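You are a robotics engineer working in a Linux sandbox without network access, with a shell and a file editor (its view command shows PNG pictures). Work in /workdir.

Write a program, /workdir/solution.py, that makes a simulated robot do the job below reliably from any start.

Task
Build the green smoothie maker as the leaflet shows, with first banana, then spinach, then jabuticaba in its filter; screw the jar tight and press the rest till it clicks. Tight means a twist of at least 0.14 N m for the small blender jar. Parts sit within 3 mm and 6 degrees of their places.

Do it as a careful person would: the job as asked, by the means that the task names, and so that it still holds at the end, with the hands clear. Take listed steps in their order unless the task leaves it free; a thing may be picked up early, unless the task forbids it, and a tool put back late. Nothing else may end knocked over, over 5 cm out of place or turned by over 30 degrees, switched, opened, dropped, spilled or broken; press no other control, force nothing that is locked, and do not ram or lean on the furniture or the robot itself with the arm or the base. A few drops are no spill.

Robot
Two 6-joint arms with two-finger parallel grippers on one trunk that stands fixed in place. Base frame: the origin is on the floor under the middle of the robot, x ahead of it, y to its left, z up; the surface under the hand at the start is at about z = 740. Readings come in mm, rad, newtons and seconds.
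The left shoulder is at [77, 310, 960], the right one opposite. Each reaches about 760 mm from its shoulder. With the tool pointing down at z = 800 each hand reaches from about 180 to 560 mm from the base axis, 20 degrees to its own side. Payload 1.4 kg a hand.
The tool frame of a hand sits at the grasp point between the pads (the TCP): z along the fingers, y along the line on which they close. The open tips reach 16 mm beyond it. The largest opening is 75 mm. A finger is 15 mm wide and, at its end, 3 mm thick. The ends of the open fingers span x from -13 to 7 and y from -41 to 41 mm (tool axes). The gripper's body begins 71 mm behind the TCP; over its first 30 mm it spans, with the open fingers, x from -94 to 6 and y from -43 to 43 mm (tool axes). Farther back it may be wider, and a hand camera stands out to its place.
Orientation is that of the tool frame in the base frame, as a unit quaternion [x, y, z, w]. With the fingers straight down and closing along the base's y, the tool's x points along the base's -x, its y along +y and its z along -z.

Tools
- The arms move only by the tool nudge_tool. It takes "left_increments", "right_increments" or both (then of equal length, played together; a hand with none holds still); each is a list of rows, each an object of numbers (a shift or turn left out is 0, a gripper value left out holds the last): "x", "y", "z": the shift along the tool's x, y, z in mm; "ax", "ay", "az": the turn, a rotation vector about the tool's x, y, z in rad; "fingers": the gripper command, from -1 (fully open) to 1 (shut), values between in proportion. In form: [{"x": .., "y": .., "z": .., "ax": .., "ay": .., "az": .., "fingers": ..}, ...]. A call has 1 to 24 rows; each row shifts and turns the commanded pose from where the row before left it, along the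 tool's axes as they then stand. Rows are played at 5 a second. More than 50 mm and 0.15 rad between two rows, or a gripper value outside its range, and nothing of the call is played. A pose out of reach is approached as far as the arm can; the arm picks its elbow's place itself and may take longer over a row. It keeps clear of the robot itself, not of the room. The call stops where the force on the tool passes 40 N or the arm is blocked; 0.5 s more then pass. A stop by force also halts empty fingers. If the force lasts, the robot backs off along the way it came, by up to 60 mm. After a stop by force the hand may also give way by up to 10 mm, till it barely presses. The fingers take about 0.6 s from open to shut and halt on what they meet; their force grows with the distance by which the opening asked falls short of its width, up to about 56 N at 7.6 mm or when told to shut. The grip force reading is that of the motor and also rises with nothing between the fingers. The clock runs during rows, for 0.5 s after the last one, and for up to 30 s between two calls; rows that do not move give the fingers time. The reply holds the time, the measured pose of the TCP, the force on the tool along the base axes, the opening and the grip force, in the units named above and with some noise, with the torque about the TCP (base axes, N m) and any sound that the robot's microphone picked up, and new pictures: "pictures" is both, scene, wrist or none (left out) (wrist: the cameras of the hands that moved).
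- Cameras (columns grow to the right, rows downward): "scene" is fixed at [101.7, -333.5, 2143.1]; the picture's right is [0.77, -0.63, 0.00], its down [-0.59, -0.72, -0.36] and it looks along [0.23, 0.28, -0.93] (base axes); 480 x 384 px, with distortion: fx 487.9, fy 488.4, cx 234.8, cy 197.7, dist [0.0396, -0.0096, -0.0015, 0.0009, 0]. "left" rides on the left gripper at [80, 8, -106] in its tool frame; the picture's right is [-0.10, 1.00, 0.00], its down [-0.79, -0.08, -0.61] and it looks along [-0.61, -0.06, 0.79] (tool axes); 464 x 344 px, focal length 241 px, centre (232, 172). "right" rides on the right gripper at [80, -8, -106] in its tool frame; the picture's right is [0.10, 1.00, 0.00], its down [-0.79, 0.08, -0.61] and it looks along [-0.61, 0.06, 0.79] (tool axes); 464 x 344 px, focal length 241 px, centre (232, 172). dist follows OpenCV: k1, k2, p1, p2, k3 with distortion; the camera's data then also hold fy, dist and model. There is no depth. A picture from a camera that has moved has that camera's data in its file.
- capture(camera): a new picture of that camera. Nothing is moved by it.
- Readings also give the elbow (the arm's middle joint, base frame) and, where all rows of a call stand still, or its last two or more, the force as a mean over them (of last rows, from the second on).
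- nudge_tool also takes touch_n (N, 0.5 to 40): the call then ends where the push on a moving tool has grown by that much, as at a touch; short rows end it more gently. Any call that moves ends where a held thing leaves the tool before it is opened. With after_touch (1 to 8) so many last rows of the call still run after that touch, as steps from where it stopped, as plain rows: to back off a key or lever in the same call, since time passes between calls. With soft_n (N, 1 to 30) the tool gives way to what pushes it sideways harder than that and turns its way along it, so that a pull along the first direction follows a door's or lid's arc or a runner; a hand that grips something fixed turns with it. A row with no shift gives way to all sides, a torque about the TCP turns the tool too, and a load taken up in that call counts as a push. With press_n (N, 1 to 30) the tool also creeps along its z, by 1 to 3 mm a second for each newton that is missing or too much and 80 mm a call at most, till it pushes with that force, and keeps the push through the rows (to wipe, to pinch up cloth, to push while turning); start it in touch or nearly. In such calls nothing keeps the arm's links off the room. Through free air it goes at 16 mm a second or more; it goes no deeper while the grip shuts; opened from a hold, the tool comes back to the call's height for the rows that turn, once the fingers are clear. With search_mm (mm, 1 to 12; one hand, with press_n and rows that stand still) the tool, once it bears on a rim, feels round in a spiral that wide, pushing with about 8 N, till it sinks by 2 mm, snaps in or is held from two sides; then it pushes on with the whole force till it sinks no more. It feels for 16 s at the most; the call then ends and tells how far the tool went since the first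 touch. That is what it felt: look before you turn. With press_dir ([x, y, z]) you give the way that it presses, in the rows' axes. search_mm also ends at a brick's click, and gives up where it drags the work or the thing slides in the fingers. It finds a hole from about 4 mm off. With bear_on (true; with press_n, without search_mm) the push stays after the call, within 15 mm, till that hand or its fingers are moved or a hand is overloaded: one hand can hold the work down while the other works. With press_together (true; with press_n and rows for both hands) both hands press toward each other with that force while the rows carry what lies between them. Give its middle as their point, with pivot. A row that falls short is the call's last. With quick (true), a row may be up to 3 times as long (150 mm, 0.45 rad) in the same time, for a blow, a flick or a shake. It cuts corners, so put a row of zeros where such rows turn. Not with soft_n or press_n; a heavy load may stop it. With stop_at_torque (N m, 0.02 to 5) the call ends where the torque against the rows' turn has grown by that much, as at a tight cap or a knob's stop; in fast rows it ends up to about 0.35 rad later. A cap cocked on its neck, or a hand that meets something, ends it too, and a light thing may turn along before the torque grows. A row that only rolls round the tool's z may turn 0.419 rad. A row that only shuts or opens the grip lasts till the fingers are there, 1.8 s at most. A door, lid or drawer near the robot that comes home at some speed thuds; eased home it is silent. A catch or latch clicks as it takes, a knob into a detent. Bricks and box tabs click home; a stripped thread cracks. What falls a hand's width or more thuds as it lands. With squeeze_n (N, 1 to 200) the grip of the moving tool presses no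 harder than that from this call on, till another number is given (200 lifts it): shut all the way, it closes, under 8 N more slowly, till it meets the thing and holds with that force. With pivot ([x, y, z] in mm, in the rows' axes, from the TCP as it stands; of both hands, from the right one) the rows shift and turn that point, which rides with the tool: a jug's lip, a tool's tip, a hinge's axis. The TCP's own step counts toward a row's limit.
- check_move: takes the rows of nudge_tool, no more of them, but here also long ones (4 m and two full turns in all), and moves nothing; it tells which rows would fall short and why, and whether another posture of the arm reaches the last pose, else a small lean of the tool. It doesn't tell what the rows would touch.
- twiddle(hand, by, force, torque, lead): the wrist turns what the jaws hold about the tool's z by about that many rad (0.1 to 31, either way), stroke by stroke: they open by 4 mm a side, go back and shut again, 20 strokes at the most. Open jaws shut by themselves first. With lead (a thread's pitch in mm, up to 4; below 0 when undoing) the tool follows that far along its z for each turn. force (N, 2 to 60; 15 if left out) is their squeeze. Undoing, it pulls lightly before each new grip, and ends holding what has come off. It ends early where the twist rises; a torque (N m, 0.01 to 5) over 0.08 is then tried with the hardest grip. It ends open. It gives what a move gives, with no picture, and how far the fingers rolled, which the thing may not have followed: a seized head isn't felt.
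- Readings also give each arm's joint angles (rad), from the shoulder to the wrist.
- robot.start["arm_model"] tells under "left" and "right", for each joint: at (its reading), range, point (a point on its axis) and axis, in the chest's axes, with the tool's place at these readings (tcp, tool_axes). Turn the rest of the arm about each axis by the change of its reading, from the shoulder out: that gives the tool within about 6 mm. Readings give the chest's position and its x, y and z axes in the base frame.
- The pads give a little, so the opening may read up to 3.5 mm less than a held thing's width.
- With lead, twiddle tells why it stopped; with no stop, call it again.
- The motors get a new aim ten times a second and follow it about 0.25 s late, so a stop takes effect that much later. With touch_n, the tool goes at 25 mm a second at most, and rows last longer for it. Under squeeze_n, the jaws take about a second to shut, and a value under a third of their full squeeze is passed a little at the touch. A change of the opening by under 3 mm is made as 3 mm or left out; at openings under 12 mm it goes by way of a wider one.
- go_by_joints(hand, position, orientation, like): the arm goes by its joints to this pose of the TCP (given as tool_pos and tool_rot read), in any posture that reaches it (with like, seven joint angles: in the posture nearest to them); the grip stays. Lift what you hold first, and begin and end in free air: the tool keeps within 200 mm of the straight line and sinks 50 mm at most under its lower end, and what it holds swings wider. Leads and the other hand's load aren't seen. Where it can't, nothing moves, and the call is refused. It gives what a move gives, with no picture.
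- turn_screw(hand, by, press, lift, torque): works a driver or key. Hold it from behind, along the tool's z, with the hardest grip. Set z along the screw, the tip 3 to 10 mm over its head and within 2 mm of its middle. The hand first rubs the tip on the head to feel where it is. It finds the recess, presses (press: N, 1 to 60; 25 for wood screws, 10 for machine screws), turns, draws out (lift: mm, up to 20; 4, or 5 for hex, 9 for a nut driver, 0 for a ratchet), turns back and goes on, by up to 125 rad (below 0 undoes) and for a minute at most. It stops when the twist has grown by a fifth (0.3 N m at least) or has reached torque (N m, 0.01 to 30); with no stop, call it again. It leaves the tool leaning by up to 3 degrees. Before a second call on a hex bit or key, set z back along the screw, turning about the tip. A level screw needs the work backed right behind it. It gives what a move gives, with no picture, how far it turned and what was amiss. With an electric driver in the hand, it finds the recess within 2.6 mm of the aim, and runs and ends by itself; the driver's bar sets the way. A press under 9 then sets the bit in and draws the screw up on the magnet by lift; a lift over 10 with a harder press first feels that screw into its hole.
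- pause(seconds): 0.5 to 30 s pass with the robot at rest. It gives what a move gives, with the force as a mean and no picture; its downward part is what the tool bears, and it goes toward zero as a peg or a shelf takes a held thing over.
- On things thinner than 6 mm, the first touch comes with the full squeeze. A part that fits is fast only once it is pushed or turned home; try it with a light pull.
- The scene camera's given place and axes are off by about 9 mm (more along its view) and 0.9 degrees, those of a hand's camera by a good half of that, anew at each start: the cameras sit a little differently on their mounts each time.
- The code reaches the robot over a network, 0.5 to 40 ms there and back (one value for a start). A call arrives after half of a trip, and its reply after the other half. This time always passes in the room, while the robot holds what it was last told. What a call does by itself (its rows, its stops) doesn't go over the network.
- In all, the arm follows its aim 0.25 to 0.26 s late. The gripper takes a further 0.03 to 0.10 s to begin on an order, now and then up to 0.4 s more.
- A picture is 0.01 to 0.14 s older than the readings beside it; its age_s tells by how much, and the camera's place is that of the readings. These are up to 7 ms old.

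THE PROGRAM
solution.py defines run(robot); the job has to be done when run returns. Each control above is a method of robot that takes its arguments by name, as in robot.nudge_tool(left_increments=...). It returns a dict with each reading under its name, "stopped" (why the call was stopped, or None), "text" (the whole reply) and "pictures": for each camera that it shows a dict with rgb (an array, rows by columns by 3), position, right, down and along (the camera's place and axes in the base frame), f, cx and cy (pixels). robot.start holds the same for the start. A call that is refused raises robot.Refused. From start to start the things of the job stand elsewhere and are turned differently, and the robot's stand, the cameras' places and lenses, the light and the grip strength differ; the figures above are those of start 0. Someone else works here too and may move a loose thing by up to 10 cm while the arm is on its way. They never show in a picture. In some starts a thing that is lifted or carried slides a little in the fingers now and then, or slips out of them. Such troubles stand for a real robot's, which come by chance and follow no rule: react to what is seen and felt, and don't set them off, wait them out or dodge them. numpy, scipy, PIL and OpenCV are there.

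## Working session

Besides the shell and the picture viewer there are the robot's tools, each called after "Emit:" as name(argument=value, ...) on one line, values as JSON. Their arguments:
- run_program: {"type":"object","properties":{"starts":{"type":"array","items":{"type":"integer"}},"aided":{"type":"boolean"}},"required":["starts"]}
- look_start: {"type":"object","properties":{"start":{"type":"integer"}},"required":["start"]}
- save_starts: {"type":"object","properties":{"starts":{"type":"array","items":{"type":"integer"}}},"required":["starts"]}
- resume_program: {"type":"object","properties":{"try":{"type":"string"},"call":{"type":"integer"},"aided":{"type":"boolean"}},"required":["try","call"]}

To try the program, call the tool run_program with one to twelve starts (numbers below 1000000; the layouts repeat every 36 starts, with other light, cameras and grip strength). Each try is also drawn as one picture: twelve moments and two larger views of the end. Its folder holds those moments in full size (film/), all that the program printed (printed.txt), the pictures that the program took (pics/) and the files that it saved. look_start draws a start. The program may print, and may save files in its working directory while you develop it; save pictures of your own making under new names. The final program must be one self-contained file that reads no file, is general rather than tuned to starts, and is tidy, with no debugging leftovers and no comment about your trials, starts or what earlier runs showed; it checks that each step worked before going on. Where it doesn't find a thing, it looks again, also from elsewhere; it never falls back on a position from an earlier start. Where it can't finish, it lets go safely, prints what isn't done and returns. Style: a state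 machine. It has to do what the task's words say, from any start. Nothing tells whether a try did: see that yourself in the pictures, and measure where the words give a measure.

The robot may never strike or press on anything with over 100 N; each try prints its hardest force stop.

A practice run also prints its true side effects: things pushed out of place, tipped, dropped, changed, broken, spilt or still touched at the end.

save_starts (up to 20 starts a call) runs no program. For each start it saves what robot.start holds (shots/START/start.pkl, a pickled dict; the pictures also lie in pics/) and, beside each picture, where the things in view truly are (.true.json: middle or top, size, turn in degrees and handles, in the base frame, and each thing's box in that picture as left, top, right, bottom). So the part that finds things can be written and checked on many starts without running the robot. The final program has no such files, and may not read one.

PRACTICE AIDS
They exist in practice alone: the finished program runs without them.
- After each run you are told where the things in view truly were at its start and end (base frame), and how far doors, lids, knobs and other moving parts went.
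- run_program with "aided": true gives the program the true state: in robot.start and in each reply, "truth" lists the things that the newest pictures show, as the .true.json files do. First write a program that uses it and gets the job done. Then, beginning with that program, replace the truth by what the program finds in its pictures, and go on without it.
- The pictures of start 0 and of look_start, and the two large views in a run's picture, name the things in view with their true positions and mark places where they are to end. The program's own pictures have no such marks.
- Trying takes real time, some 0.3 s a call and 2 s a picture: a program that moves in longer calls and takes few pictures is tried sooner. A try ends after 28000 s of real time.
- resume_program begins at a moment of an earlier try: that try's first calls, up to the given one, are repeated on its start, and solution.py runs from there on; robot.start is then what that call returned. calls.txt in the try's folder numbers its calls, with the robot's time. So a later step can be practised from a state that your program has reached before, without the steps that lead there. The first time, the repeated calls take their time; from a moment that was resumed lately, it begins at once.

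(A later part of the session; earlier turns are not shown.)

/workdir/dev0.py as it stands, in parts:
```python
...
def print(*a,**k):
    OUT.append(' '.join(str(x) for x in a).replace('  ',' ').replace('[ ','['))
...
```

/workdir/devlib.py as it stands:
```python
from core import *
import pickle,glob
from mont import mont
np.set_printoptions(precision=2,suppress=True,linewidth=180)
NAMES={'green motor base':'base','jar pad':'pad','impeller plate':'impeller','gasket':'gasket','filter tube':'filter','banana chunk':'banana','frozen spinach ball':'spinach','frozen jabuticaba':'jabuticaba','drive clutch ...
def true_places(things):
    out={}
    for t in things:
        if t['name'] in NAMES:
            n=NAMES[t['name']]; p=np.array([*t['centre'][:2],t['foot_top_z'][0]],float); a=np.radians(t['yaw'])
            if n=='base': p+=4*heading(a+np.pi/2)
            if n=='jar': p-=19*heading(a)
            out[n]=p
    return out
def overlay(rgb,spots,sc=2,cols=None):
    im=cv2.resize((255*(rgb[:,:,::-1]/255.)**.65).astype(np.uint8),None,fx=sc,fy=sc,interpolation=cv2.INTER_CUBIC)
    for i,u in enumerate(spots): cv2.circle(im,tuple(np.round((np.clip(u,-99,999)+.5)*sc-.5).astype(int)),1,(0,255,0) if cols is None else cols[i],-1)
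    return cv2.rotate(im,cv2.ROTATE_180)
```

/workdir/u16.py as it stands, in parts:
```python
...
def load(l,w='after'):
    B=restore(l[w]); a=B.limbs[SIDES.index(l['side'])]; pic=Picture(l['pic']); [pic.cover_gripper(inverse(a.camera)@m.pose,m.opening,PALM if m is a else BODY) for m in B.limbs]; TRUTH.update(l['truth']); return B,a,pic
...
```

```bash
cd /workdir && cat runs/037_start1/log.txt; tail -5 runs/037_start1/printed.txt; ls runs/037_start1
```

```text
look0 #629 l coll 0.80 [2.9 -1.1 3.2] lid 0.83 [2.4 -2. -0.2]
pitch 54
look1 #632 r cap 0.69
look2 #635 r cap 0.39 [3.4 0. 1.1]
look3 #637 r cap 0.23 [4.1 -0.  2.1]
  cap est rel [ 2.7 -444.1 -84.8] tilt 0.1 true [ 2.1 -444.8 -83.9] tilt 0 yaw -93.0 @ 637
  #638 t964 r {'squeeze_n': 50} f [0.1 0.5 0.5] tq [-0.04, -0.01, -0.03] w 40.2 gf 45.9 p [544.2 -386.8 777.2] | 
look4 #641 r cap 0.29 [1.6 1.2 2.1]
  cap est rel [ 1.4 -443.9 -48.7] tilt 0.9 true [ 1.1 -443.8 -48.9] tilt 1 yaw -93.0 @ 641
in hand [19.5 -1.4 25.6]
look5 #645 l coll 0.80 [0.7 -1. -1.2] lid 0.80 [2.9 -3. -1.5] cap 0.30 [-0.4 1.2 -2. ]
look6 #646 r lid 0.77 [-1.8 -1.  2.2] cap 0.07 [-0.9 1.3 1. ]
look7 #651 l coll 0.77 [0.6 -1. -1. ] lid 0.79 [2.8 -3. -1.4] cap 0.30 [0.1 -0.5 -1.3]
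look8 #652 r lid 0.76 [-0.9 -0.8 1. ] cap 0.20 [-1.8 -1.3 0.6]
cap off [-6. 2.] z [203. 232.] tilt 1 jar (0, [862.0, 1012.0], -66.0)
  cap est rel [-2.4  0.3 204.5] tilt 0.2 true [-5.9  1.2 204.2] tilt 1 yaw -47.0 @ 655
MARK cap over 655
cap off [-1. 0.] z [188. 218.] tilt 2 jar (0, [862.0, 1012.0], -66.0)
  cap est rel [1.9 -0.6 188.7] tilt 0.5 true [-0.9 -0.8 189.1] tilt 2 yaw -47.0 @ 659
look9 #660 l coll 0.77 [0.5 -1. -0.8] lid 0.77 [2.5 -2.6 -1.2] cap 0.72 [-2.1 1.8 0. ]
  cap est rel [1.3 -0.3 188.1] tilt 1.0 true [-0.9 -0.8 189.1] tilt 2 yaw -47.0 @ 660
MARK cap on 660
  #661 t998 r {} f [-0.9 -0.8 2.2] tq [0.15, 0.07, 0.04] w 40.2 gf 46.2 p [541.2  54.8 1052.3] | heard: snap
8 True cap off [0. 0.] z [187. 216.] tilt 1 jar (0, [862.0, 1012.0], -66.0) [-0.6 1.4 -1.2]
look10 #668 l coll 0.79 [0.7 -1. -1.1] lid 0.78 [2.3 -2.6 -1.2] cap 0.48 [-1.8 1.5 2. ]
  cap est rel [0.5  0.5 187.1] tilt 0.3 true [-0.9 -0.8 188.1] tilt 0 yaw -47.0 @ 668
cap off [0. 0.] z [188. 216.] tilt 0 jar (0, [862.0, 1012.0], -66.0)
MARK cap in 670
look11 #673 r coll 0.67 jar 0.23 filt 0.17 lid 0.73 WIDE cap 0.55
look12 #674 l jar 0.21 filt 0.26 lid 0.80 WIDE cap 0.79
real s 79 cpu 4
calls.pkl
calls.txt
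film
film.png
log.pkl
log.txt
marks.pkl
pics
printed.txt
solution.py
```

```bash
cd /workdir && cp x3.py x_cap.py
cat crop.py show.py u16.py; python3 crop.py 037 1,2,3,4,6,8,9,10 cap
```

```text
# crop.py RUN i,j,k part [p] : zoomed overlays round a part (upright)
import sys; from show import *
run,idx,name=sys.argv[1],[int(x) for x in sys.argv[2].split(',')],sys.argv[3]; plain='p' in sys.argv[4:]; which='before' if 'b' in sys.argv[4:] else 'after'
L=pickle.load(open(glob.glob('runs/%s*'%run)[0]+'/log.pkl','rb')); ims=[]; W=520
for i in idx:
    l=L[i]; B=restore(l[which]); a=B.limbs[SIDES.index(l['side'])]; pic=Picture(l['pic']); [pic.cover_gripper(inverse(a.camera)@m.pose,m.opening,PALM if m is a else BODY) for m in B.limbs]
    p=B.parts[name]; c=carry(inverse(a.camera)@p.pose,UP*p.shape.height*(.9 if name=='base' else .5)); uv=pic.project(c); r=max(max(p.shape.radius,p.shape.height/2,35)*1.35*241/c[2],30); sc=W/(2*r)
    M=np.array([[-sc,0,W/2+sc*uv[0]],[0,-sc,W*.4+sc*uv[1]]]); rgb=l['pic']['rgb']; rgb=(255*(rgb/255.)**.75).astype(np.uint8)
    im=cv2.warpAffine(np.ascontiguousarray(rgb[...,::-1]),M,(W,int(W*.8)),flags=cv2.INTER_CUBIC)
    for q in [] if plain else B.parts.values():
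        if q.found and (inverse(a.camera)@q.pose)[2,3]>0:
            pose=inverse(a.camera)@q.pose; X,A,O=B.edges(q,pose,B.neighbours(a,q,pose)); s=pic.project(X); ok=pic.shows(s)
            for u,o in zip(s[ok]@M[:,:2].T+M[:,2],O[ok]): cv2.circle(im,(int(u[0]*8),int(u[1]*8)),8,(0,255,0) if o else (255,0,255),-1,cv2.LINE_AA,3)
    cv2.putText(im,str(i),(4,18),0,.6,(0,255,255),2); ims.append(im)
n=3 if len(ims)!=4 else 2
while len(ims)%n and len(ims)>n: ims.append(ims[0]*0)
cv2.imwrite('v/a.png',np.vstack([np.hstack(ims[k:k+n]) for k in range(0,len(ims),n)]))
import sys; from u3 import *
exec(open('dev0.py').read()); print=builtins.print
def show(run,idx,cols=3,sc=1.35,which='after',plain=False):
    L=pickle.load(open(glob.glob('runs/%s*'%run)[0]+'/log.pkl','rb')); ims=[]
    for i in idx:
        l=L[i]; B=restore(l[which]); a=B.limbs[SIDES.index(l['side'])]; pic=Picture(l['pic']); [pic.cover_gripper(inverse(a.camera)@m.pose,m.opening,PALM if m is a else BODY) for m in B.limbs]
        ims.append(overlay(l['pic']['rgb'],[],sc) if plain else draw(B,a,pic,l['pic']['rgb'],sc))
    cv2.imwrite('v/a.png',mont(ims,cols,1,idx))
if __name__=='__main__':
    a=sys.argv; idx=[int(x) for x in a[2].split(',')]; show(a[1],idx,min(3,len(idx)) if len(idx)!=4 else 2,1.35 if len(idx)>2 else 2,plain='p' in a[3:])
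from show import *
def load(l,w='after'):
    B=restore(l[w]); a=B.limbs[SIDES.index(l['side'])]; pic=Picture(l['pic']); [pic.cover_gripper(inverse(a.camera)@m.pose,m.opening,PALM if m is a else BODY) for m in B.limbs]; TRUTH.update(l['truth']); return B,a,pic
if __name__=='__main__':
  LL=pickle.load(open('runs/020_start1/log.pkl','rb'))
  for i,n in ((5,'clutch'),(6,'clutch'),(7,'clutch'),(9,'clutch'),(13,'pad'),(14,'pad'),(15,'pad'),(16,'pad'),(17,'pad'),(18,'pad'),(23,'collar'),(24,'collar'),(25,'collar')):
    for tilt in (.1,4):
        B,a,pic=load(LL[i]); p=B.parts[n]; B.loosen(p,spread(5,tilt=tilt)); s=B.fit(a,pic,p); pose,_,doubt=B.before(a,p); m=a.mount@displaced(pose,s.change)
        post=np.linalg.inv(np.linalg.inv(doubt)+s.information); ray=unit(pose[:3,3])
        print(i,n,tilt,'%.2f'%s.share,'in hand',m[:3,3],'belief',carry(inverse(a.pose),p.foot),'tilt',(a.pose@m)[:2,2]*57.3,'sd ray %.2f'%np.sqrt(ray@post[:3,:3]@ray))
```

View /workdir/v/a.png

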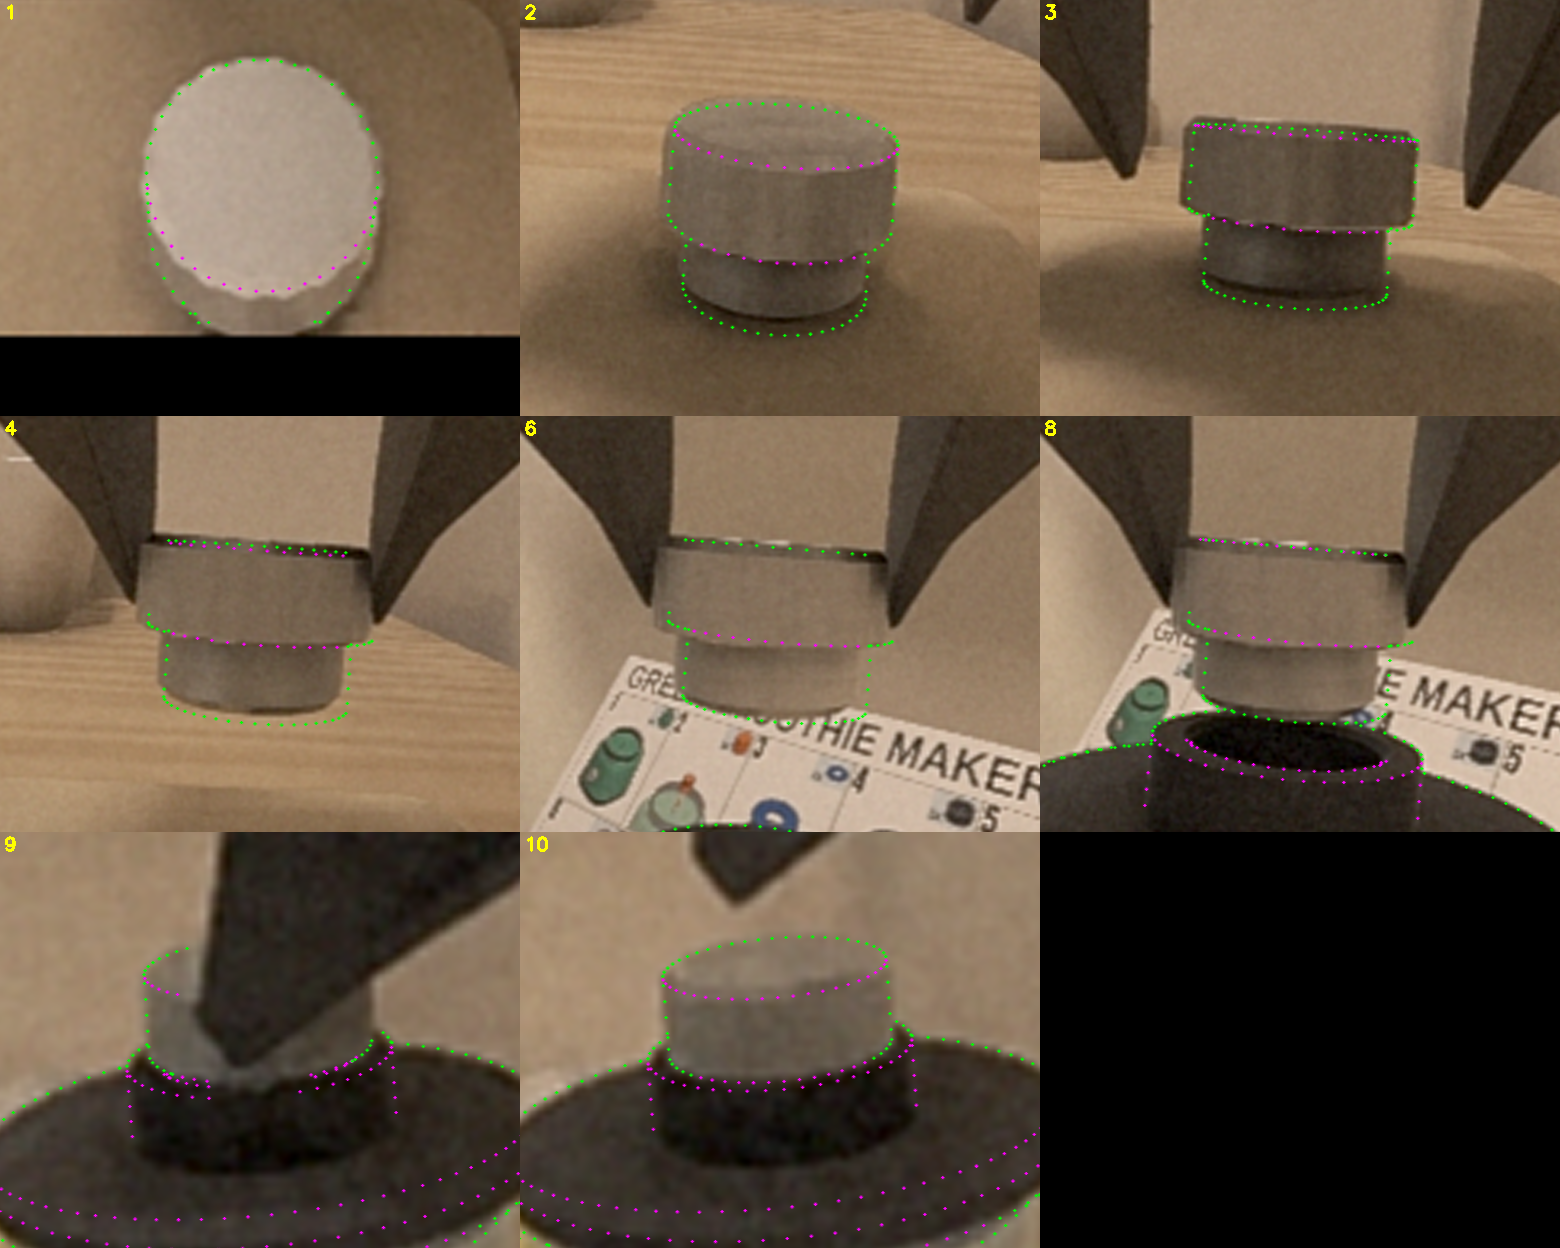

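```bash
cd /workdir && python3 -c "
import json
for t in json.load(open('shots/1/pics/000_scene.true.json'))['things']: print({k:v for k,v in t.items() if k not in('box',)})
" | cut -c1-260; cat ba.py; cat u3.py; ls runs | tr '\n' ' '
```

```text
{'name': 'green motor base', 'centre': [545.0, 54.0, 793.0], 'size': [136.0, 144.0, 106.0], 'yaw': -78.0, 'tilt': 0, 'foot_top_z': [740.0, 846.0]}
{'name': 'jar pad', 'centre': [462.0, 385.0, 758.0], 'size': [100.0, 100.0, 6.0], 'yaw': -91.0, 'tilt': 0, 'foot_top_z': [755.0, 761.0]}
{'name': 'impeller plate', 'centre': [353.0, 362.0, 759.0], 'size': [80.0, 80.0, 22.0], 'yaw': -91.0, 'tilt': 0, 'foot_top_z': [748.0, 770.0]}
{'name': 'gasket', 'centre': [459.0, 250.0, 757.0], 'size': [80.0, 80.0, 4.0], 'yaw': -91.0, 'tilt': 0, 'foot_top_z': [755.0, 759.0]}
{'name': 'filter tube', 'centre': [456.0, -384.0, 817.0], 'size': [61.0, 61.0, 139.0], 'yaw': -93.0, 'tilt': 0, 'foot_top_z': [748.0, 887.0]}
{'name': 'banana chunk', 'centre': [341.0, -208.0, 768.0], 'size': [28.0, 28.0, 40.0], 'yaw': -93.0, 'tilt': 0, 'foot_top_z': [748.0, 788.0]}
{'name': 'frozen spinach ball', 'centre': [336.0, -293.0, 764.0], 'size': [29.0, 29.0, 29.0], 'yaw': -93.0, 'tilt': 0, 'foot_top_z': [750.0, 779.0]}
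{'name': 'frozen jabuticaba', 'centre': [331.0, -378.0, 763.0], 'size': [27.0, 27.0, 27.0], 'yaw': -93.0, 'tilt': 0, 'foot_top_z': [750.0, 777.0]}
{'name': 'drive clutch', 'centre': [344.0, 227.0, 756.0], 'size': [26.0, 26.0, 17.0], 'yaw': -91.0, 'tilt': 0, 'foot_top_z': [748.0, 765.0]}
{'name': 'jar collar', 'centre': [570.0, 384.0, 769.0], 'size': [100.0, 100.0, 42.0], 'yaw': -91.0, 'tilt': 0, 'foot_top_z': [748.0, 790.0]}
{'name': 'small blender jar', 'centre': [543.0, -263.0, 823.0], 'size': [140.0, 102.0, 150.0], 'yaw': -93.0, 'tilt': 0, 'foot_top_z': [748.0, 898.0]}
{'name': 'black jar lid', 'centre': [567.0, 249.0, 761.0], 'size': [106.0, 106.0, 27.0], 'yaw': -91.0, 'tilt': 0, 'foot_top_z': [748.0, 775.0]}
{'name': 'filler cap', 'centre': [551.0, -390.0, 762.0], 'size': [42.0, 42.0, 28.0], 'yaw': -93.0, 'tilt': 0, 'foot_top_z': [748.0, 776.0]}
{'name': 'beige fruit board', 'centre': [441.0, -298.0, 746.0], 'size': [280.0, 340.0, 12.0], 'yaw': -93.0, 'tilt': 0, 'foot_top_z': [740.0, 752.0]}
{'name': 'grey draining board', 'centre': [460.0, 315.0, 747.0], 'size': [280.0, 340.0, 15.0], 'yaw': -91.0, 'tilt': 0, 'foot_top_z': [740.0, 755.0]}
from u3 import *
import dataclasses,core
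def ba(W,iters=6,reach=(3,2.5,2,2,1.5,1.5),fixed_z=True):
    for v in W:
        if 'P' not in v: v['P']=Picture(v['pic']); v['P'].cover_gripper(v['mount'],v.get('w',75))
    B=Belief([]); keys={}
    def k(key,n):
        if key not in keys: keys[key]=(sum(x[1] for x in keys.values()),n)
        return np.arange(keys[key][0],keys[key][0]+n)
    pos={(v['run'],n):o.copy() for v in W for n,o in v['tp'].items()}; pos0={a:b.copy() for a,b in pos.items()}
    for it in range(iters):
        rows=[]; stats={}
        for vi,v in enumerate(W):
            pic=v['P']; tc=inverse(v['cam']); poses={n:tc@pose_of(position=pos[v['run'],n]) for n in v['tp']}
            for n,sh in v['good']:
                if sh<.25: continue
                p=B.parts[n]; p.shape=S=core.SHAPES[n]; M=poses[n]
                X,A,O=B.edges(p,M,[(core.SHAPES[m],poses[m]) for m in poses if m!=n]); lab=B.labels
                uv=pic.project(X); ok=pic.shows(uv); X,A,O,lab,uv=X[ok],A[ok],O[ok],lab[ok],uv[ok]
                if len(X)<10: continue
                N=pic.normals(X,A); t,c=pic.nearest_edges(uv,N,O,S.colour,reach[it]); w=c*np.where(O,1,.5)/(1+(t/(.25*reach[it]+.3))**2)**2
                J=pic.slopes(X,N); push=J[:,:3]@M[:3,:3]; loc=carry(inverse(M),X); rad=unit(loc*(1,1,0))
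                for L_ in np.unique(lab):
                    m=lab==L_; g=(push*rad).sum(1); key=(n,L_); nv=len(S.profile)
                    if len(S.profile)==13: D=(J[:,:3]*A).sum(1)[:,None]; idx=k((n,'ball'),1); key=(n,0)
                    elif L_<100: D=np.c_[g,push[:,2]]; idx=k((n,L_),2)
                    else:
                        i0=L_-100; i1=(i0+1)%nv; f=(loc[:,2]-S.profile[i0,1])/(S.profile[i1,1]-S.profile[i0,1]); D=np.c_[g*(1-f),g*f]; idx=np.r_[k((n,i0),2)[0],k((n,i1),2)[0]]
                    rows.append((np.r_[k(('cam',vi),6),k(('pos',v['run'],n),3),idx],np.c_[J,push,D][m],t[m],w[m]))
                    for o in (0,1):
                        mm=m&(O==o); st=stats.setdefault(key,np.zeros((2,3))); st[o]+=[mm.sum(),(w*np.where(O,1,2))[mm].sum(),(w*np.where(O,1,2)*t)[mm].sum()]
        n_=sum(x[1] for x in keys.values()); H=np.zeros((n_,n_)); b=np.zeros(n_)
        for idx,J,t,w in rows: H[np.ix_(idx,idx)]+=J.T*w@J; b[idx]+=J.T*w@t
        for key,(i,n) in keys.items():
            if key[0]=='cam': d=1/np.r_[[5.]*3,[.03]*3]**2
            elif key[0]=='pos': d=1/np.array([.3,.3,.03])**2; b[i:i+3]+=d*(pos0[key[1:]]-pos[key[1:]])
            else:
                d=np.ones(n)*2; S=core.SHAPES[key[0]]
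                if n==2 and S.profile[key[1],1] in (0,S.height) and key[0]!='jar': d[1]=1e9
            H[np.arange(i,i+n),np.arange(i,i+n)]+=d
        x=np.linalg.solve(H,b)
        for key,(i,n) in keys.items():
            e=x[i:i+n]
            if key[0]=='cam': W[key[1]]['cam']=W[key[1]]['cam']@inverse(pose_of(turn(e[3:]),e[:3]))
            elif key[0]=='pos': pos[key[1:]]+=e
            else:
                S=core.SHAPES[key[0]]; pr=S.profile.copy()
                if n==1: pr=ball(S.radius+e[0])
                else: pr[key[1]]+=e.round(3)
                core.SHAPES[key[0]]=Shape(S.colour,S.rests_at,pr,[(66, 0), (66, 70), (57, 90), (0, 90)] if key[0]=='base' else ())
    for n,S in core.SHAPES.items():
        print(n,S.radius if len(S.profile)==13 else [tuple(x) for x in S.profile.round(1).tolist()])
        print('     ',' '.join('%d:'%key[1]+'/'.join('%s%d,%.2f'%(c,o[0],o[1]/o[0]) for c,o in zip('cs',stats[key]) if o[0]>30) for key in sorted(stats) if key[0]==n))
    return pos
if __name__=='__main__':
    W=pickle.load(open('W.pkl','rb')); pos=ba(W)
    for v in W: v.pop('P'); v['tp']={n:pos[v['run'],n] for n in v['tp']}
    pickle.dump(W,open('W2.pkl','wb'))
from devlib import *
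import sys,time
from scipy.spatial.transform import Rotation
def reply_of(l):
    s=l['side']; return {s+'_tool_rot':Rotation.from_matrix(l['R']).as_quat(),s+'_tool_pos':l['p'],s+'_joint angles':l['q'],s+'_grip_width':l.get('w',75.),s+'_ft_force':l['f']}
def draw(B,limb,pic,rgb,sc=2):
    sp=[];cols=[]
    for p in B.parts.values():
        if p.found:
            pose=inverse(limb.camera)@p.pose
            if pose[2,3]<0: continue
            X,A,O=B.edges(p,pose,B.neighbours(limb,p,pose)); uv=pic.project(X); ok=pic.shows(uv)
            sp+=list(uv[ok]); cols+=[(0,255,0) if o else (255,0,255) for o in O[ok]]
    return overlay(rgb,sp,sc,cols)
LEFT=['pad','gasket','clutch','collar','lid','impeller']; RIGHT=['spinach','jabuticaba','banana','filter','cap','jar']
if __name__=='__main__':
  ims=[]
  for d in sorted(glob.glob('runs/009_*'))[:int(sys.argv[1])]:
    st=pickle.load(open(d+'/start.pkl','rb')); L=pickle.load(open(d+'/log.pkl','rb')); tp=true_places(st['truth'])
    limbs={s:Limb(s,st,slice(12*i,12*i+12)) for i,s in enumerate(SIDES)}; B=Belief(list(limbs.values()))
    for s,lb in limbs.items(): lb.mount,q=fit_mount([Picture(st['pictures'][s])],lb.given_mount,75)
    for l in L:
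        lb=limbs[l['side']]; a=lb.angles; lb.read(reply_of(l)); B.note_move(lb,lb.angles-a)
        if not l['tag']: continue
        pic=Picture(l['pic']); pic.cover_gripper(lb.mount,75); t0=time.time(); out=[]
        sg=1 if lb.side=='left' else -1
        for n in (LEFT if sg>0 else RIGHT)+['base']:
            p=B.parts[n]
            if p.found:
                if B.shown_share(lb,pic,p)<.3: continue
                s=B.fit(lb,pic,p); out.append('%s %.2f'%(n[:4],s.share))
                if s.share>.3: B.accept(lb,p,s)
            else:
                pl=[(x,sg*y,p.shape.rests_at) for x in range(300,620,100) for y in ((150,250,350,450) if n!='base' else (-50,50))]
                s=B.search(lb,pic,p,pl); out.append('%s? %.2f'%(n[:4],s.share))
                if s.share>.5: B.accept(lb,p,s)
                else: p.local=None
        print(d[-7:],lb.side[0],l['tag'],'%.1fs'%(time.time()-t0),' '.join(out))
        ims.append(draw(B,lb,pic,l['pic']['rgb']))
    for n,p in B.parts.items():
        if p.found and n in tp: print('  ',n[:4],(p.foot-tp[n]).round(1),end='')
    print(); print([np.degrees(lb.offset).round(1) for lb in limbs.values()])
  pickle.dump(ims,open('v/ims.pkl','wb'))
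003_start0 004_start0 005_start0 006_start10 007_start0 008_start2 008_start4 009_start1 009_start3 009_start5 009_start6 009_start7 009_start9 010_start0 011_start0 012_start0 013_start0 014_start0 015_start0 016_start0 017_start0 018_start0 019_start1 019_start2 020_start1 021_start1 022_start1 023_start1 024_start1 025_start1 026_start1 027_start1 028_start1 029_start1 030_start1 031_start1 032_start1 033_start1 034_start1 035_start1 036_start1 037_start1 
```

```bash
cd /workdir && grep -n "^look" runs/034_start1/log.txt runs/033_start1/log.txt | cut -c1-170 | head -40; python3 crop.py 034 0,1,2,3,4,5 filter
```

```text
runs/033_start1/log.txt:1:look0 #374 l base 0.58 [1.5 -0.5 -0.6] coll 0.77 [-0. -0.3 -1.4] jar 0.45 [-0.5 -0.  0.2]
runs/033_start1/log.txt:3:look1 #377 r filt 0.62 [-2.1 -1.7 3.2] cap 0.64 [-2.  0.5 1.5]
runs/033_start1/log.txt:4:look2 #380 r filt 0.55 [-2.5 0.1 0.5]
runs/033_start1/log.txt:5:look3 #383 r filt 0.31 [-0.8 -0.5 0.1]
runs/033_start1/log.txt:6:look4 #388 r filt 0.27 [-0.3 0.1 -0.8]
runs/033_start1/log.txt:8:look5 #390 r filt 0.24 [2.6 0.1 -0.8]
runs/033_start1/log.txt:10:look6 #393 r filt 0.28 [1.9 -0.6 -0.7]
runs/033_start1/log.txt:13:look7 #397 l base 0.59 [1.4 -1.6 -1.6] coll 0.76 [-0.1 -0.6 -0.1] filt 0.39 [4.8 -9.7 -1.2]
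runs/033_start1/log.txt:14:look8 #398 r filt 0.39 [-2.3 2.9 0.3]
runs/033_start1/log.txt:16:look9 #400 l base 0.61 [1.2 -1.3 -1.4] coll 0.76 [-0.2 -0.3 -0.1] filt 0.22 [0.1 -5.6 0.4]
runs/033_start1/log.txt:18:look10 #403 l base 0.60 [0.8 -0.9 -1. ] coll 0.69 [-0. -0.4 -0.3] filt 0.22 [2. -6.7 -2.1]
runs/033_start1/log.txt:19:look11 #404 r filt 0.29 [-2.2 3.1 0.3] jar 0.34 [1.7 4.9 -1.9]
runs/033_start1/log.txt:21:look12 #406 l base 0.64 [0.8 -0.9 -1. ] coll 0.68 [-0.2 -0.1 -0.1] filt 0.19 [-1.2 -4.6 -0.1]
runs/033_start1/log.txt:24:look13 #408 l base 0.67 [1.1 -1.1 -1.3] coll 0.73 [0. -0.3 -0.3] filt 0.18 [4.3 3.2 4.2]Traceback (most recent call last):
  File "/workdir/crop.py", line 6, in <module>
    l=L[i]; B=restore(l[which]); a=B.limbs[SIDES.index(l['side'])]; pic=Picture(l['pic']); [pic.cover_gripper(inverse(a.camera)@m.pose,m.opening,PALM if m is a else BODY) for m in B.limbs]
      ~^^^
IndexError: list index out of range
```

View /workdir/v/a.png

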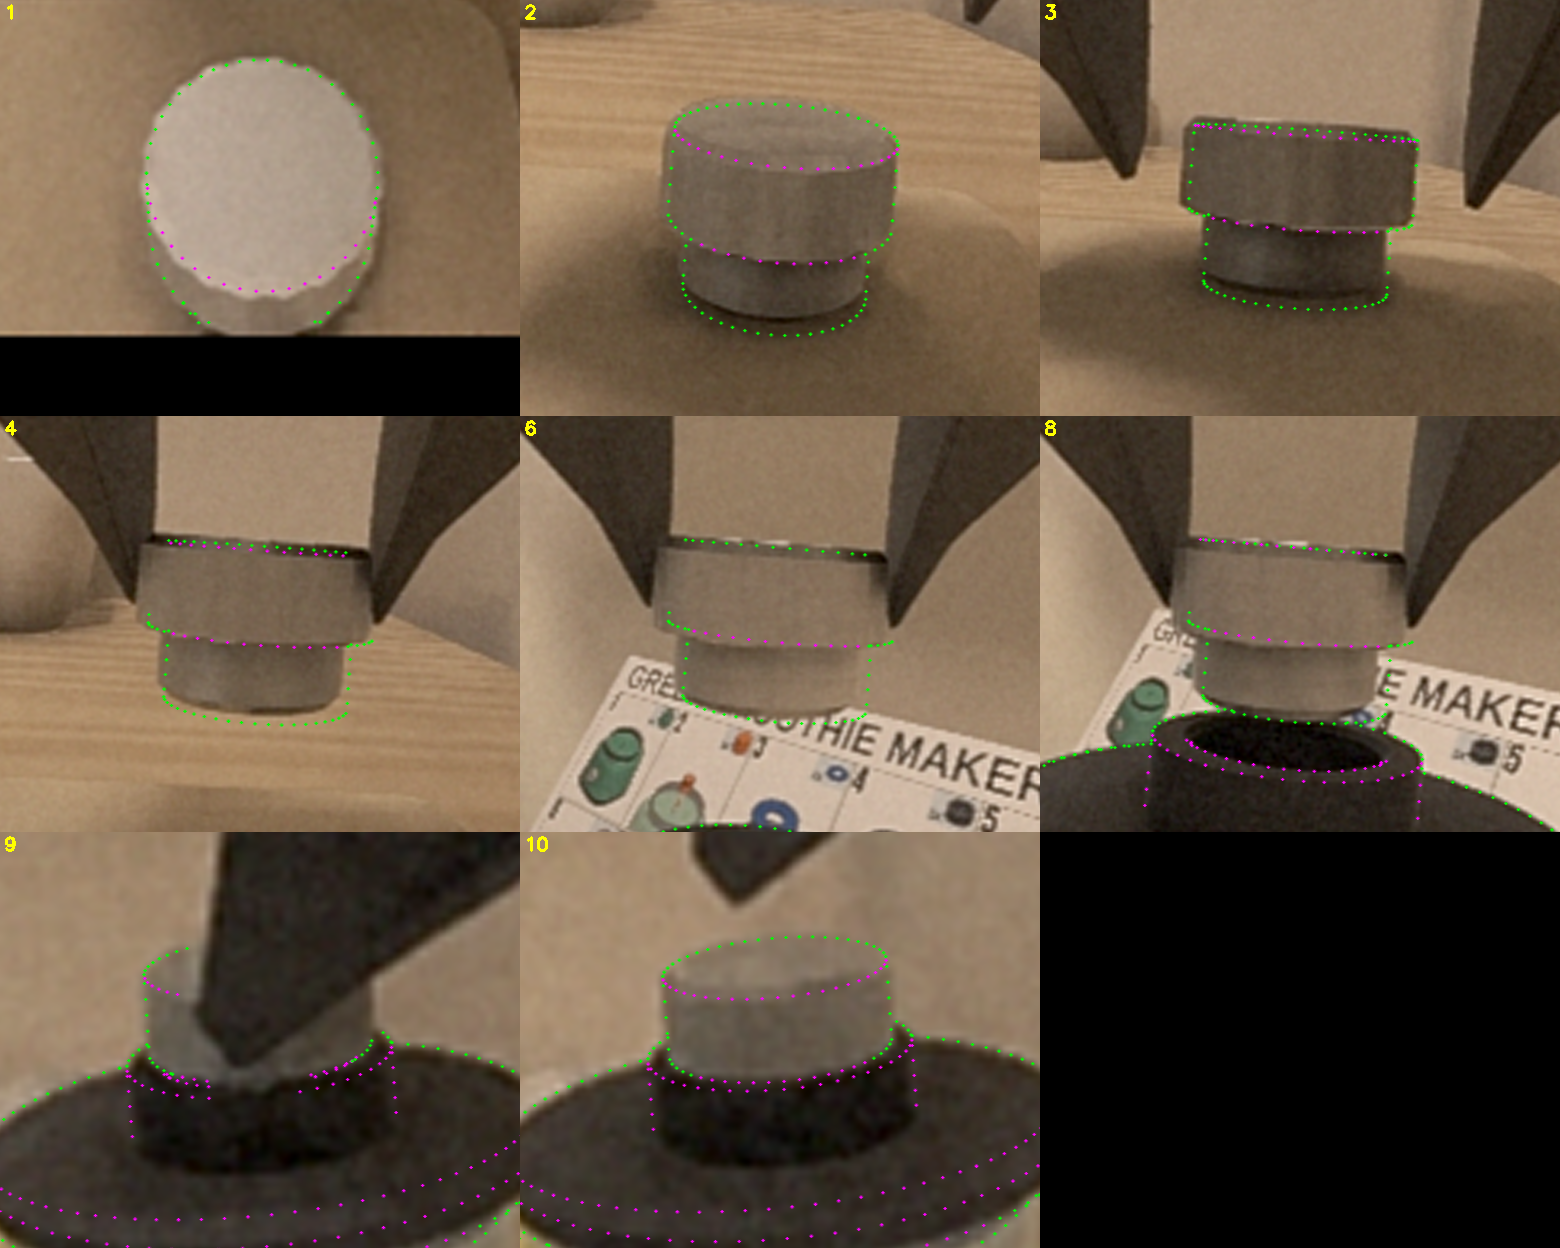

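```bash
cd /workdir && python3 crop.py 033 1,2,4,6,7,8,10,11,13 filter p
```

```text
(no output)
```

View /workdir/v/a.png

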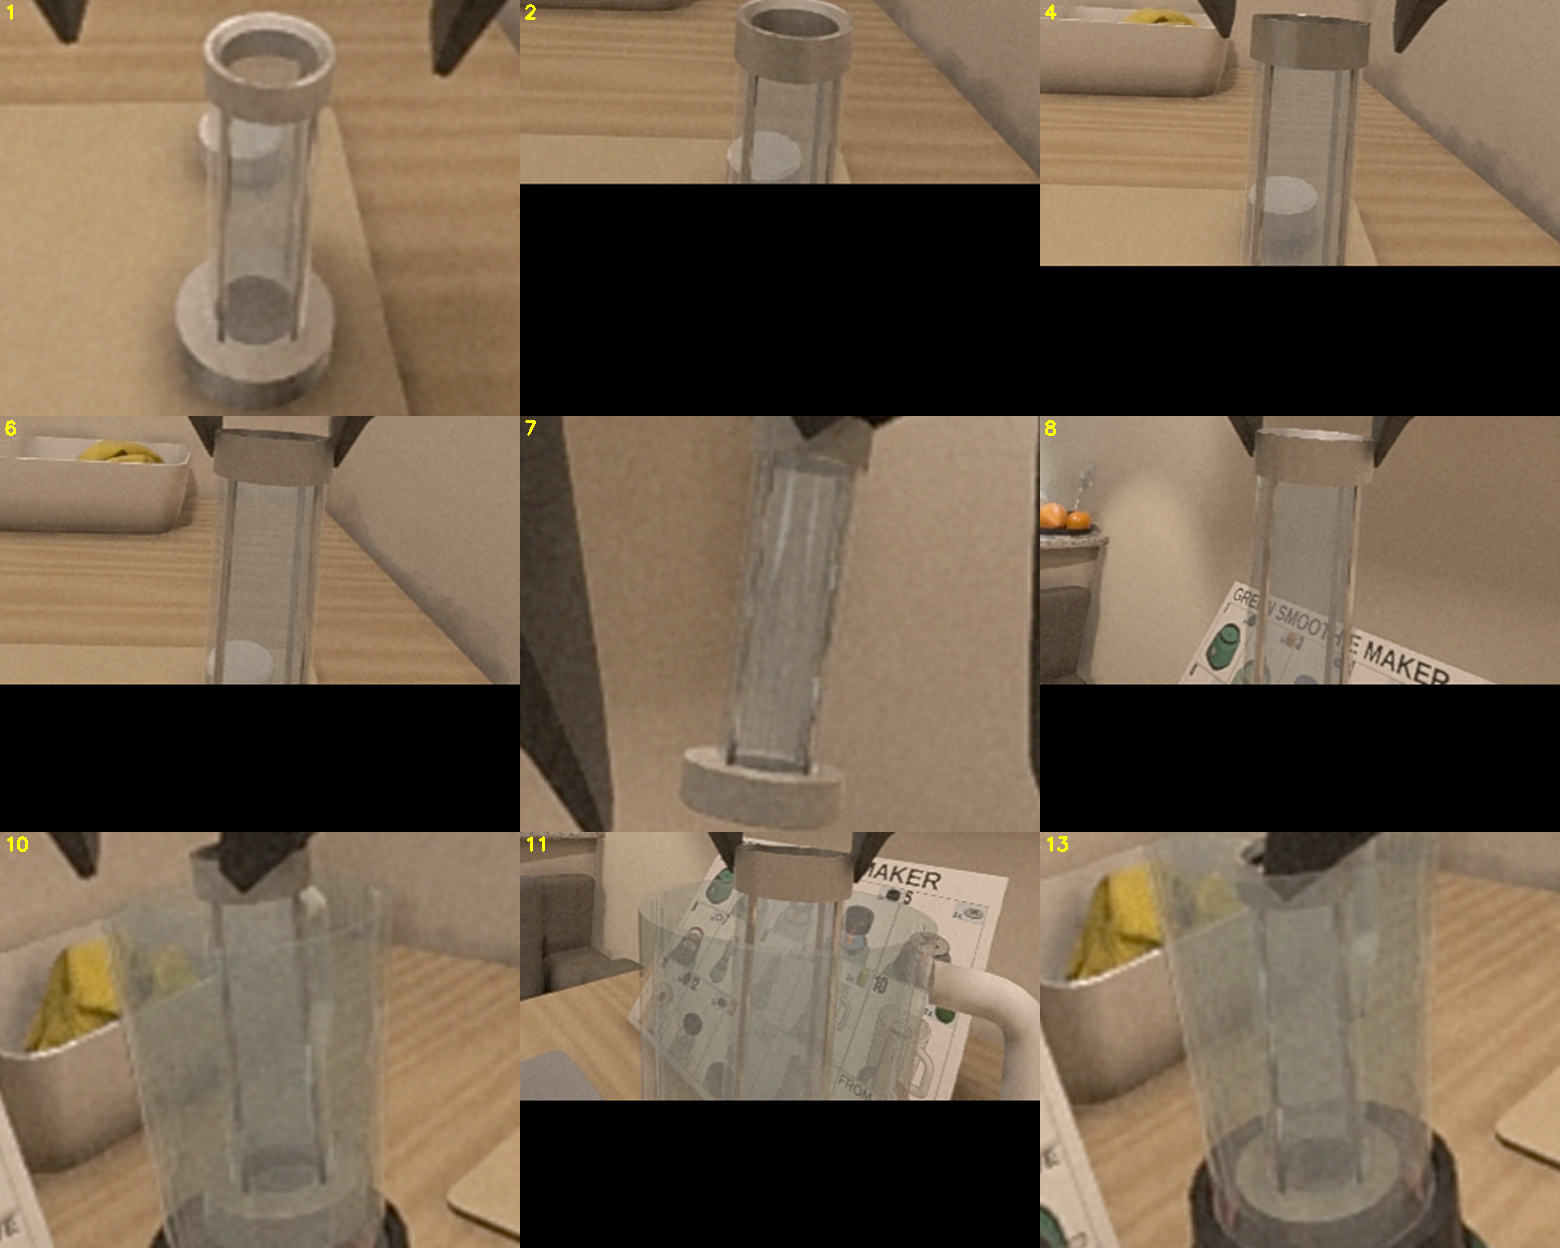

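```bash
cd /workdir && for r in 021 022 024 025 031 032 033 034; do echo "#### $r"; sed -n '/^def experiment/,$p' runs/${r}_start1/solution.py | cut -c1-330; done; python3 - <<'E'
import json,numpy as np
Y=[];J=[]
for s in range(36):
    T={t['name']:t for t in json.load(open('shots/%d/pics/000_scene.true.json'%s))['things']}
    Y.append(T['green motor base']['yaw']); J.append(T.get('small blender jar',{}).get('yaw'))
print(Y,J)
E
```

```text
#### 021
def experiment(B,L,R,P):
    base=P['base']; c=P['clutch']; pad=P['pad']; col=P['collar']; imp=P['impeller']; gas=P['gasket']
    survey(B,L,R,P); mark(B,'surveyed')
    R.go(watch(R,base.foot+UP*23),opening=6); look(R)
    pick(L,c,pitch_for(L,base,(-7,75)),0,6,45,40); at=bring(L,c,20,looks=1); look(R,'base','clutch')
    if not sink(L,R,c,at,14,3): return
    presses(L,(18,)); L.set_fingers(40); seat(B,c,.4); L.go(shifted(L.pose,UP*50)); look(L,'base','clutch'); tell(B,'clutch','base'); mark(B,'clutch done')
    pick(L,pad,pitch_for(L,base,(-7,60),-34.2),-34.2,0,48,14); at=bring(L,pad,22,looks=1,high=40); align(L,R,pad,at,16)
    L.go(at(13),pace=3); L.set_fingers(L.opening+6); L.go(shifted(L.pose,UP*30),pace=8); seat(B,pad,0); look(L,'base','pad'); tell(B,'pad'); mark(B,'pad done')
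    pitch=pitch_for(L,base,(28,93),-45)
    pick(L,col,pitch,-45,27,30,50); mark(B,'collar held')
    at=bring(L,col,22,looks=1,high=40); look(R,'base','collar'); mark(B,'collar over')
    sink(L,R,col,at,17,6); L.push(0*UP)
    L.set_fingers(26); L.go(shifted(L.pose,UP*40),pace=10); seat(B,col,8); look(L,'base','collar'); tell(B,'collar','base'); mark(B,'collar in')
    yaw=L.toward(base.foot); g=lambda low: corner_on(base.foot+UP*(24+low),yaw,pitch)
    L.go(g(45),opening=46); look(L,'base','collar'); L.go(g(6),pace=8); L.go(g(-1),pace=3); presses(L,(8,14,20,23)); L.go(g(55),pace=10); look(L,'base','collar'); tell(B,'collar','pad'); mark(B,'collar done')
#### 022
def experiment(B,L,R,P):
    base=P['base']; c=P['clutch']; pad=P['pad']; col=P['collar']; imp=P['impeller']; gas=P['gasket']
    seat(B,col,6); refs=('base','collar')
    R.go(watch(R,base.foot+UP*45),opening=6); look(R,*refs)
    pitch=pitch_for(L,base,(25,115))
    pick(L,imp,pitch,0,13.5,34,50); mark(B,'imp held')
    at=bring(L,imp,56,looks=1,high=35,refs=refs); look(R,*refs,'impeller'); mark(B,'imp over')
    if not sink(L,R,imp,at,51,23,refs): return
    look(L,*refs,'impeller'); tell(B,'impeller')
    presses(L,(8,14,20,23)); L.set_fingers(34); seat(B,imp,22); L.go(shifted(L.pose,UP*50),pace=10); look(L,*refs,'impeller'); tell(B,'impeller'); mark(B,'imp done')
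    pitch=pitch_for(L,base,(40,95),-35.8)
    pick(L,gas,pitch,-35.8,-1,28,12); mark(B,'gasket held')
    at=bring(L,gas,56,looks=1,high=35,refs=refs); align(L,R,gas,at,51,refs); mark(B,'gasket over')
    L.go(at(48),pace=3); print(L.force); L.set_fingers(L.opening+7); L.go(shifted(L.pose,UP*30),pace=8); seat(B,gas,26); look(L,*refs,'gasket'); tell(B,'gasket'); mark(B,'gasket in')
#### 024
def experiment(B,L,R,P):
    base=P['base']; jar=P['jar']; refs=('base','collar')
    L.travel(watch(L,base.foot+UP*70),opening=6); look(L,*refs)
    R.travel(tool(0,25,(400,-280,1030)),opening=30); look(R)
    for pitch,back,z in ((30,130,230),(45,150,170),(60,170,130),(60,90,170)):
        yaw=R.toward(jar.foot); R.travel(tool(yaw,pitch,jar.foot-back*heading(yaw)+UP*z+heading(yaw+1.57)*20)); look(R)
    mark(B,'jar seen')
#### 025
def experiment(B,L,R,P):
    base=P['base']; jar=P['jar']; refs=('base','collar')
    yb=R.toward(base.foot+50*heading(R.toward(base.foot)+np.pi/2))
    pitch=least_pitch(R,lambda p:[rim_grip(base.foot+UP*z,yb,1,p,16) for z in (30,75)],40); print('pitch',pitch)
    yaw=R.toward(jar.foot); g=lambda: rim_grip(jar.foot,yaw,1,pitch,16)
    R.travel(shifted(g(),UP*45-heading(yaw)*30),opening=24); look(R,'jar')
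    R.go(shifted(g(),UP*22),pace=10); look(R,'jar')
    R.settle(g(),pace=5); look(R,'jar'); tell(B,'jar')
    R.set_fingers(0,squeeze_n=200); attach(R,jar); look(R,'jar'); tell(B,'jar')
    R.go(shifted(R.pose,UP*30),pace=8); look(R,'jar'); look(L,'jar'); tell(B,'jar'); print('in hand',jar.local[:3,3],jar.local[:3,2]*57.3)
    mark(B,'jar held')
    at=lambda h: tool_for(R,jar,base.foot+UP*h,yb)
    R.go(R.drawn_in(shifted(R.pose,UP*(at(75)[2,3]-R.pose[2,3]))),at(75),pace=20); look(R,'jar'); look(L,*refs,'jar'); tell(B,'jar')
    R.settle(at(54)); look(L,*refs,'jar'); look(R,'jar'); tell(B,'jar')
    R.settle(at(52),pace=3); look(L,*refs,'jar'); tell(B,'jar')
    mark(B,'jar over')
    R.go(at(36),pace=2); look(L,*refs,'jar'); tell(B,'jar')
    R.push(-UP*3); look(L,*refs,'jar'); tell(B,'jar')
    mark(B,'jar on')
#### 031
def experiment(B,L,R,P):
    base=P['base']; jar=P['jar']; refs=('base','collar'); jar.size_error=1.
    yb=R.toward(base.foot)
    for pitch in (54,58,62,66): print(pitch,[d for d in range(-70,61,5) if R.reaches(rim_grip(base.foot+UP*35,yb+np.radians(d),-1,pitch,1))])
    pitch=58; hi,lo=yb+.25,yb-.8
    L.go(watch(L,base.foot+UP*100,view=70,dist=400,yaw=-1.0),opening=75)
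    R.push(-UP*3); R.push(0*UP); R.set_fingers(24); B.put(jar,pose_of(position=UP*35),spread(.7,.5,.3),base); R.go(shifted(R.pose,UP*35),pace=10); print(jt(R))
    R.go(shifted(rim_grip(jar.foot,hi,-1,pitch,0),UP*20)); look(R,'jar'); look(L,*refs,'jar'); tell(B,'jar')
    for k in range(5):
        regrip(R,jar,hi,pitch); print('shut',jt(R))
        R.push(toward_seat(base,7)(R.pose)); st=turn_by(R,base,lo-hi,7); print(k,'tw %.2f'%twist(R,base.foot),R.force)
        R.push(0*UP); R.set_fingers(24); print('open',jt(R)); jar.local[2,3]=max(31,jar.local[2,3]-.67)
    mark(B,'run down')
#### 032
def experiment(B,L,R,P):
    base=P['base']; jar=P['jar']; refs=('base','collar'); jar.local[2,3]=33; P['collar'].local[2,3]=8
    yb=R.toward(base.foot); pitch=58; hi,lo=yb+.25,yb-.8
    R.go(shifted(R.pose,UP*15),pace=10); y0=tool_yaw(R); R.go(*[shifted(rim_grip(jar.foot,y,-1,pitch,0),UP*12) for y in np.linspace(y0,hi,6)],pace=25)
    psi=L.toward(base.foot)-.2; h=lambda back,up: corner_on(base.foot+UP*(48+up)-heading(psi)*(25+back),psi,68)
    L.go(h(90,40)); look(L,*refs); L.go(h(25,12),pace=15); look(L,*refs); L.settle(h(0,6),pace=6); look(L,*refs); L.go(h(0,0),pace=3); print(jt(R))
    for n in (8,14,18,22):
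        st=L.push(-UP*n); print('push',n,L.force,change_between(L.pose,h(0,0))[:3],jt(R))
        if st or L.reply.get('heard'): break
    if st: L.go(h(0,0),pace=3)
    L.push(-UP*11); mark(B,'held'); jar.local[2,3]=32
    regrip(R,jar,hi,pitch,7); print('shut',jt(R),L.force); R.push(toward_seat(base,7)(R.pose))
    turn_by(R,base,-.7,7); print('tw %.2f'%twist(R,base.foot),jt(R)); R.push(0*UP); R.set_fingers(24)
    regrip(R,jar,hi,pitch,7); print('shut',jt(R),L.force); R.push(toward_seat(base,7)(R.pose)); mark(B,'last grip')
    p0=R.pose; a=R.angles; cmd=a+R.lag+R.lead(a,R.effort)
    for j in range(1,13):
        goal=turned_about(base.foot,-UP*.087*j)@p0; a=R.angles_for(goal,a)[0]
        new=a+R.lead(a,toward_seat(base,7)(goal)); st=R.follow([cmd,new],8); cmd=new; ch=change_between(R.pose,goal)
        print(j,'miss',ch[:3],'%.1f'%np.degrees(ch[5]),'tw %.2f'%twist(R,base.foot),'L %.2f'%twist(L,base.foot),jt(R))
        if st or R.reply.get('heard'): break
    R.note_aim(cmd,toward_seat(base,7)(goal),st); R.push(0*UP); R.set_fingers(24); L.push(0*UP); L.go(h(10,10),h(80,30),pace=10); print(jt(R))
#### 033
def experiment(B,L,R,P):
    base=P['base']; jar=P['jar']; f=P['filter']; refs=('base','collar')
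    for a in (L,R): a.effort=np.zeros(3); a.lag=np.zeros(6)
    jar.local[2,3]=30; P['collar'].local[2,3]=6
    R.go(shifted(R.pose,UP*35),pace=10)
    L.travel(watch(L,base.foot+UP*110,view=62,dist=340,yaw=-.8),opening=75); look(L,*refs,'jar')
    pitch=pitch_for(R,base,(26,70),low=129,lo=40)
    yaw=R.toward(f.foot); g=lambda: grasp_on(f.foot,yaw,pitch,0,129)
    R.travel(tool(yaw,25,f.foot+UP*230-heading(yaw)*110),opening=60); look(R,'filter','cap')
    R.travel(shifted(g(),UP*50-heading(yaw)*30)); look(R,'filter'); R.go(shifted(g(),UP*18),pace=10); look(R,'filter')
    R.settle(g(),pace=5); look(R,'filter'); R.set_fingers(0,squeeze_n=30); attach(R,f); look(R,'filter'); tell(B,'filter')
    R.go(shifted(R.pose,UP*40),pace=10); look(R,'filter'); tell(B,'filter'); mark(B,'filter held')
    yb=R.toward(base.foot); at=lambda h: reachable(R,tool_for(R,f,base.foot+UP*h,yb),base.foot+UP*h)
    R.go(R.drawn_in(shifted(R.pose,UP*(at(205)[2,3]-R.pose[2,3]))),at(205),pace=25); look(L,*refs,'filter'); look(R,'filter'); tell(B,'filter')
    R.go(at(150),pace=8); look(L,*refs,'filter'); tell(B,'filter')
    R.go(at(120),at(90),at(60),pace=8); look(L,*refs,'filter'); look(R,'filter','jar'); tell(B,'filter')
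    R.go(at(50),pace=3); look(L,*refs,'filter'); tell(B,'filter'); mark(B,'filter low')
    R.go(at(21),pace=3); look(L,*refs,'filter'); tell(B,'filter'); mark(B,'filter on')
#### 034
def experiment(B,L,R,P):
    base=P['base']; jar=P['jar']; f=P['filter']; refs=('base','collar'); R.robot.n=438
    def ft():
        R.robot.capture(camera='left'); t=TRUTH['filter']; return 'off %s z %s tilt %d imp %s'%(np.array(t['centre'][:2])-TRUTH['collar']['centre'][:2],np.array(t['foot_top_z'])-832,t['tilt'],np.array(TRUTH['impeller']['centre'][:2])-TRUTH['collar']['centre'][:2])
    print(ft()); p0=R.pose
    R.go(shifted(p0,UP*2),pace=3); R.go(shifted(p0,UP*8),pace=3);print(ft())
    for k in range(2):
        off=np.r_[np.array(TRUTH['filter']['centre'][:2])-TRUTH['collar']['centre'][:2],0]
        R.go(shifted(R.pose,-off),pace=2); print(ft())
    R.go(shifted(R.pose,UP*(p0[2,3]-R.pose[2,3]-10)),pace=2); print('down',ft(),R.force)
    for n in (3,8,13):
        st=R.push(-UP*n); print(n,ft(),R.force)
        if st or R.reply.get('heard'): break
    R.push(0*UP); R.set_fingers(52); print(ft()); R.go(shifted(R.pose,UP*45),pace=8); print(ft()); mark(B,'filter in')
[-57.0, -78.0, -82.0, -80.0, -61.0, -123.0, -82.0, -95.0, -71.0, -71.0, -117.0, -112.0, -85.0, -84.0, -83.0, -78.0, -120.0, -90.0, -97.0, -104.0, -90.0, -128.0, -93.0, -53.0, -127.0, -107.0, -127.0, -76.0, -123.0, -100.0, -102.0, -90.0, -82.0, -70.0, -56.0, -92.0] [-85.0, -93.0, -87.0, -95.0, -86.0, -98.0, -84.0, -89.0, -89.0, -95.0, -93.0, -99.0, -90.0, -94.0, -91.0, -87.0, -91.0, -92.0, -89.0, -90.0, -87.0, -95.0, -82.0, -87.0, -87.0, -87.0, -92.0, -95.0, -94.0, -85.0, -84.0, -96.0, -98.0, -98.0, -96.0, -91.0]
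```

```bash
cd /workdir && python3 show.py 037 0,11,12 p && python3 - <<'E'
import cv2
im=cv2.imread('/workdir/v/a.png'); cv2.imwrite('/workdir/v/a.png',im[::-1,::-1])
E
```

```text
(no output)
```

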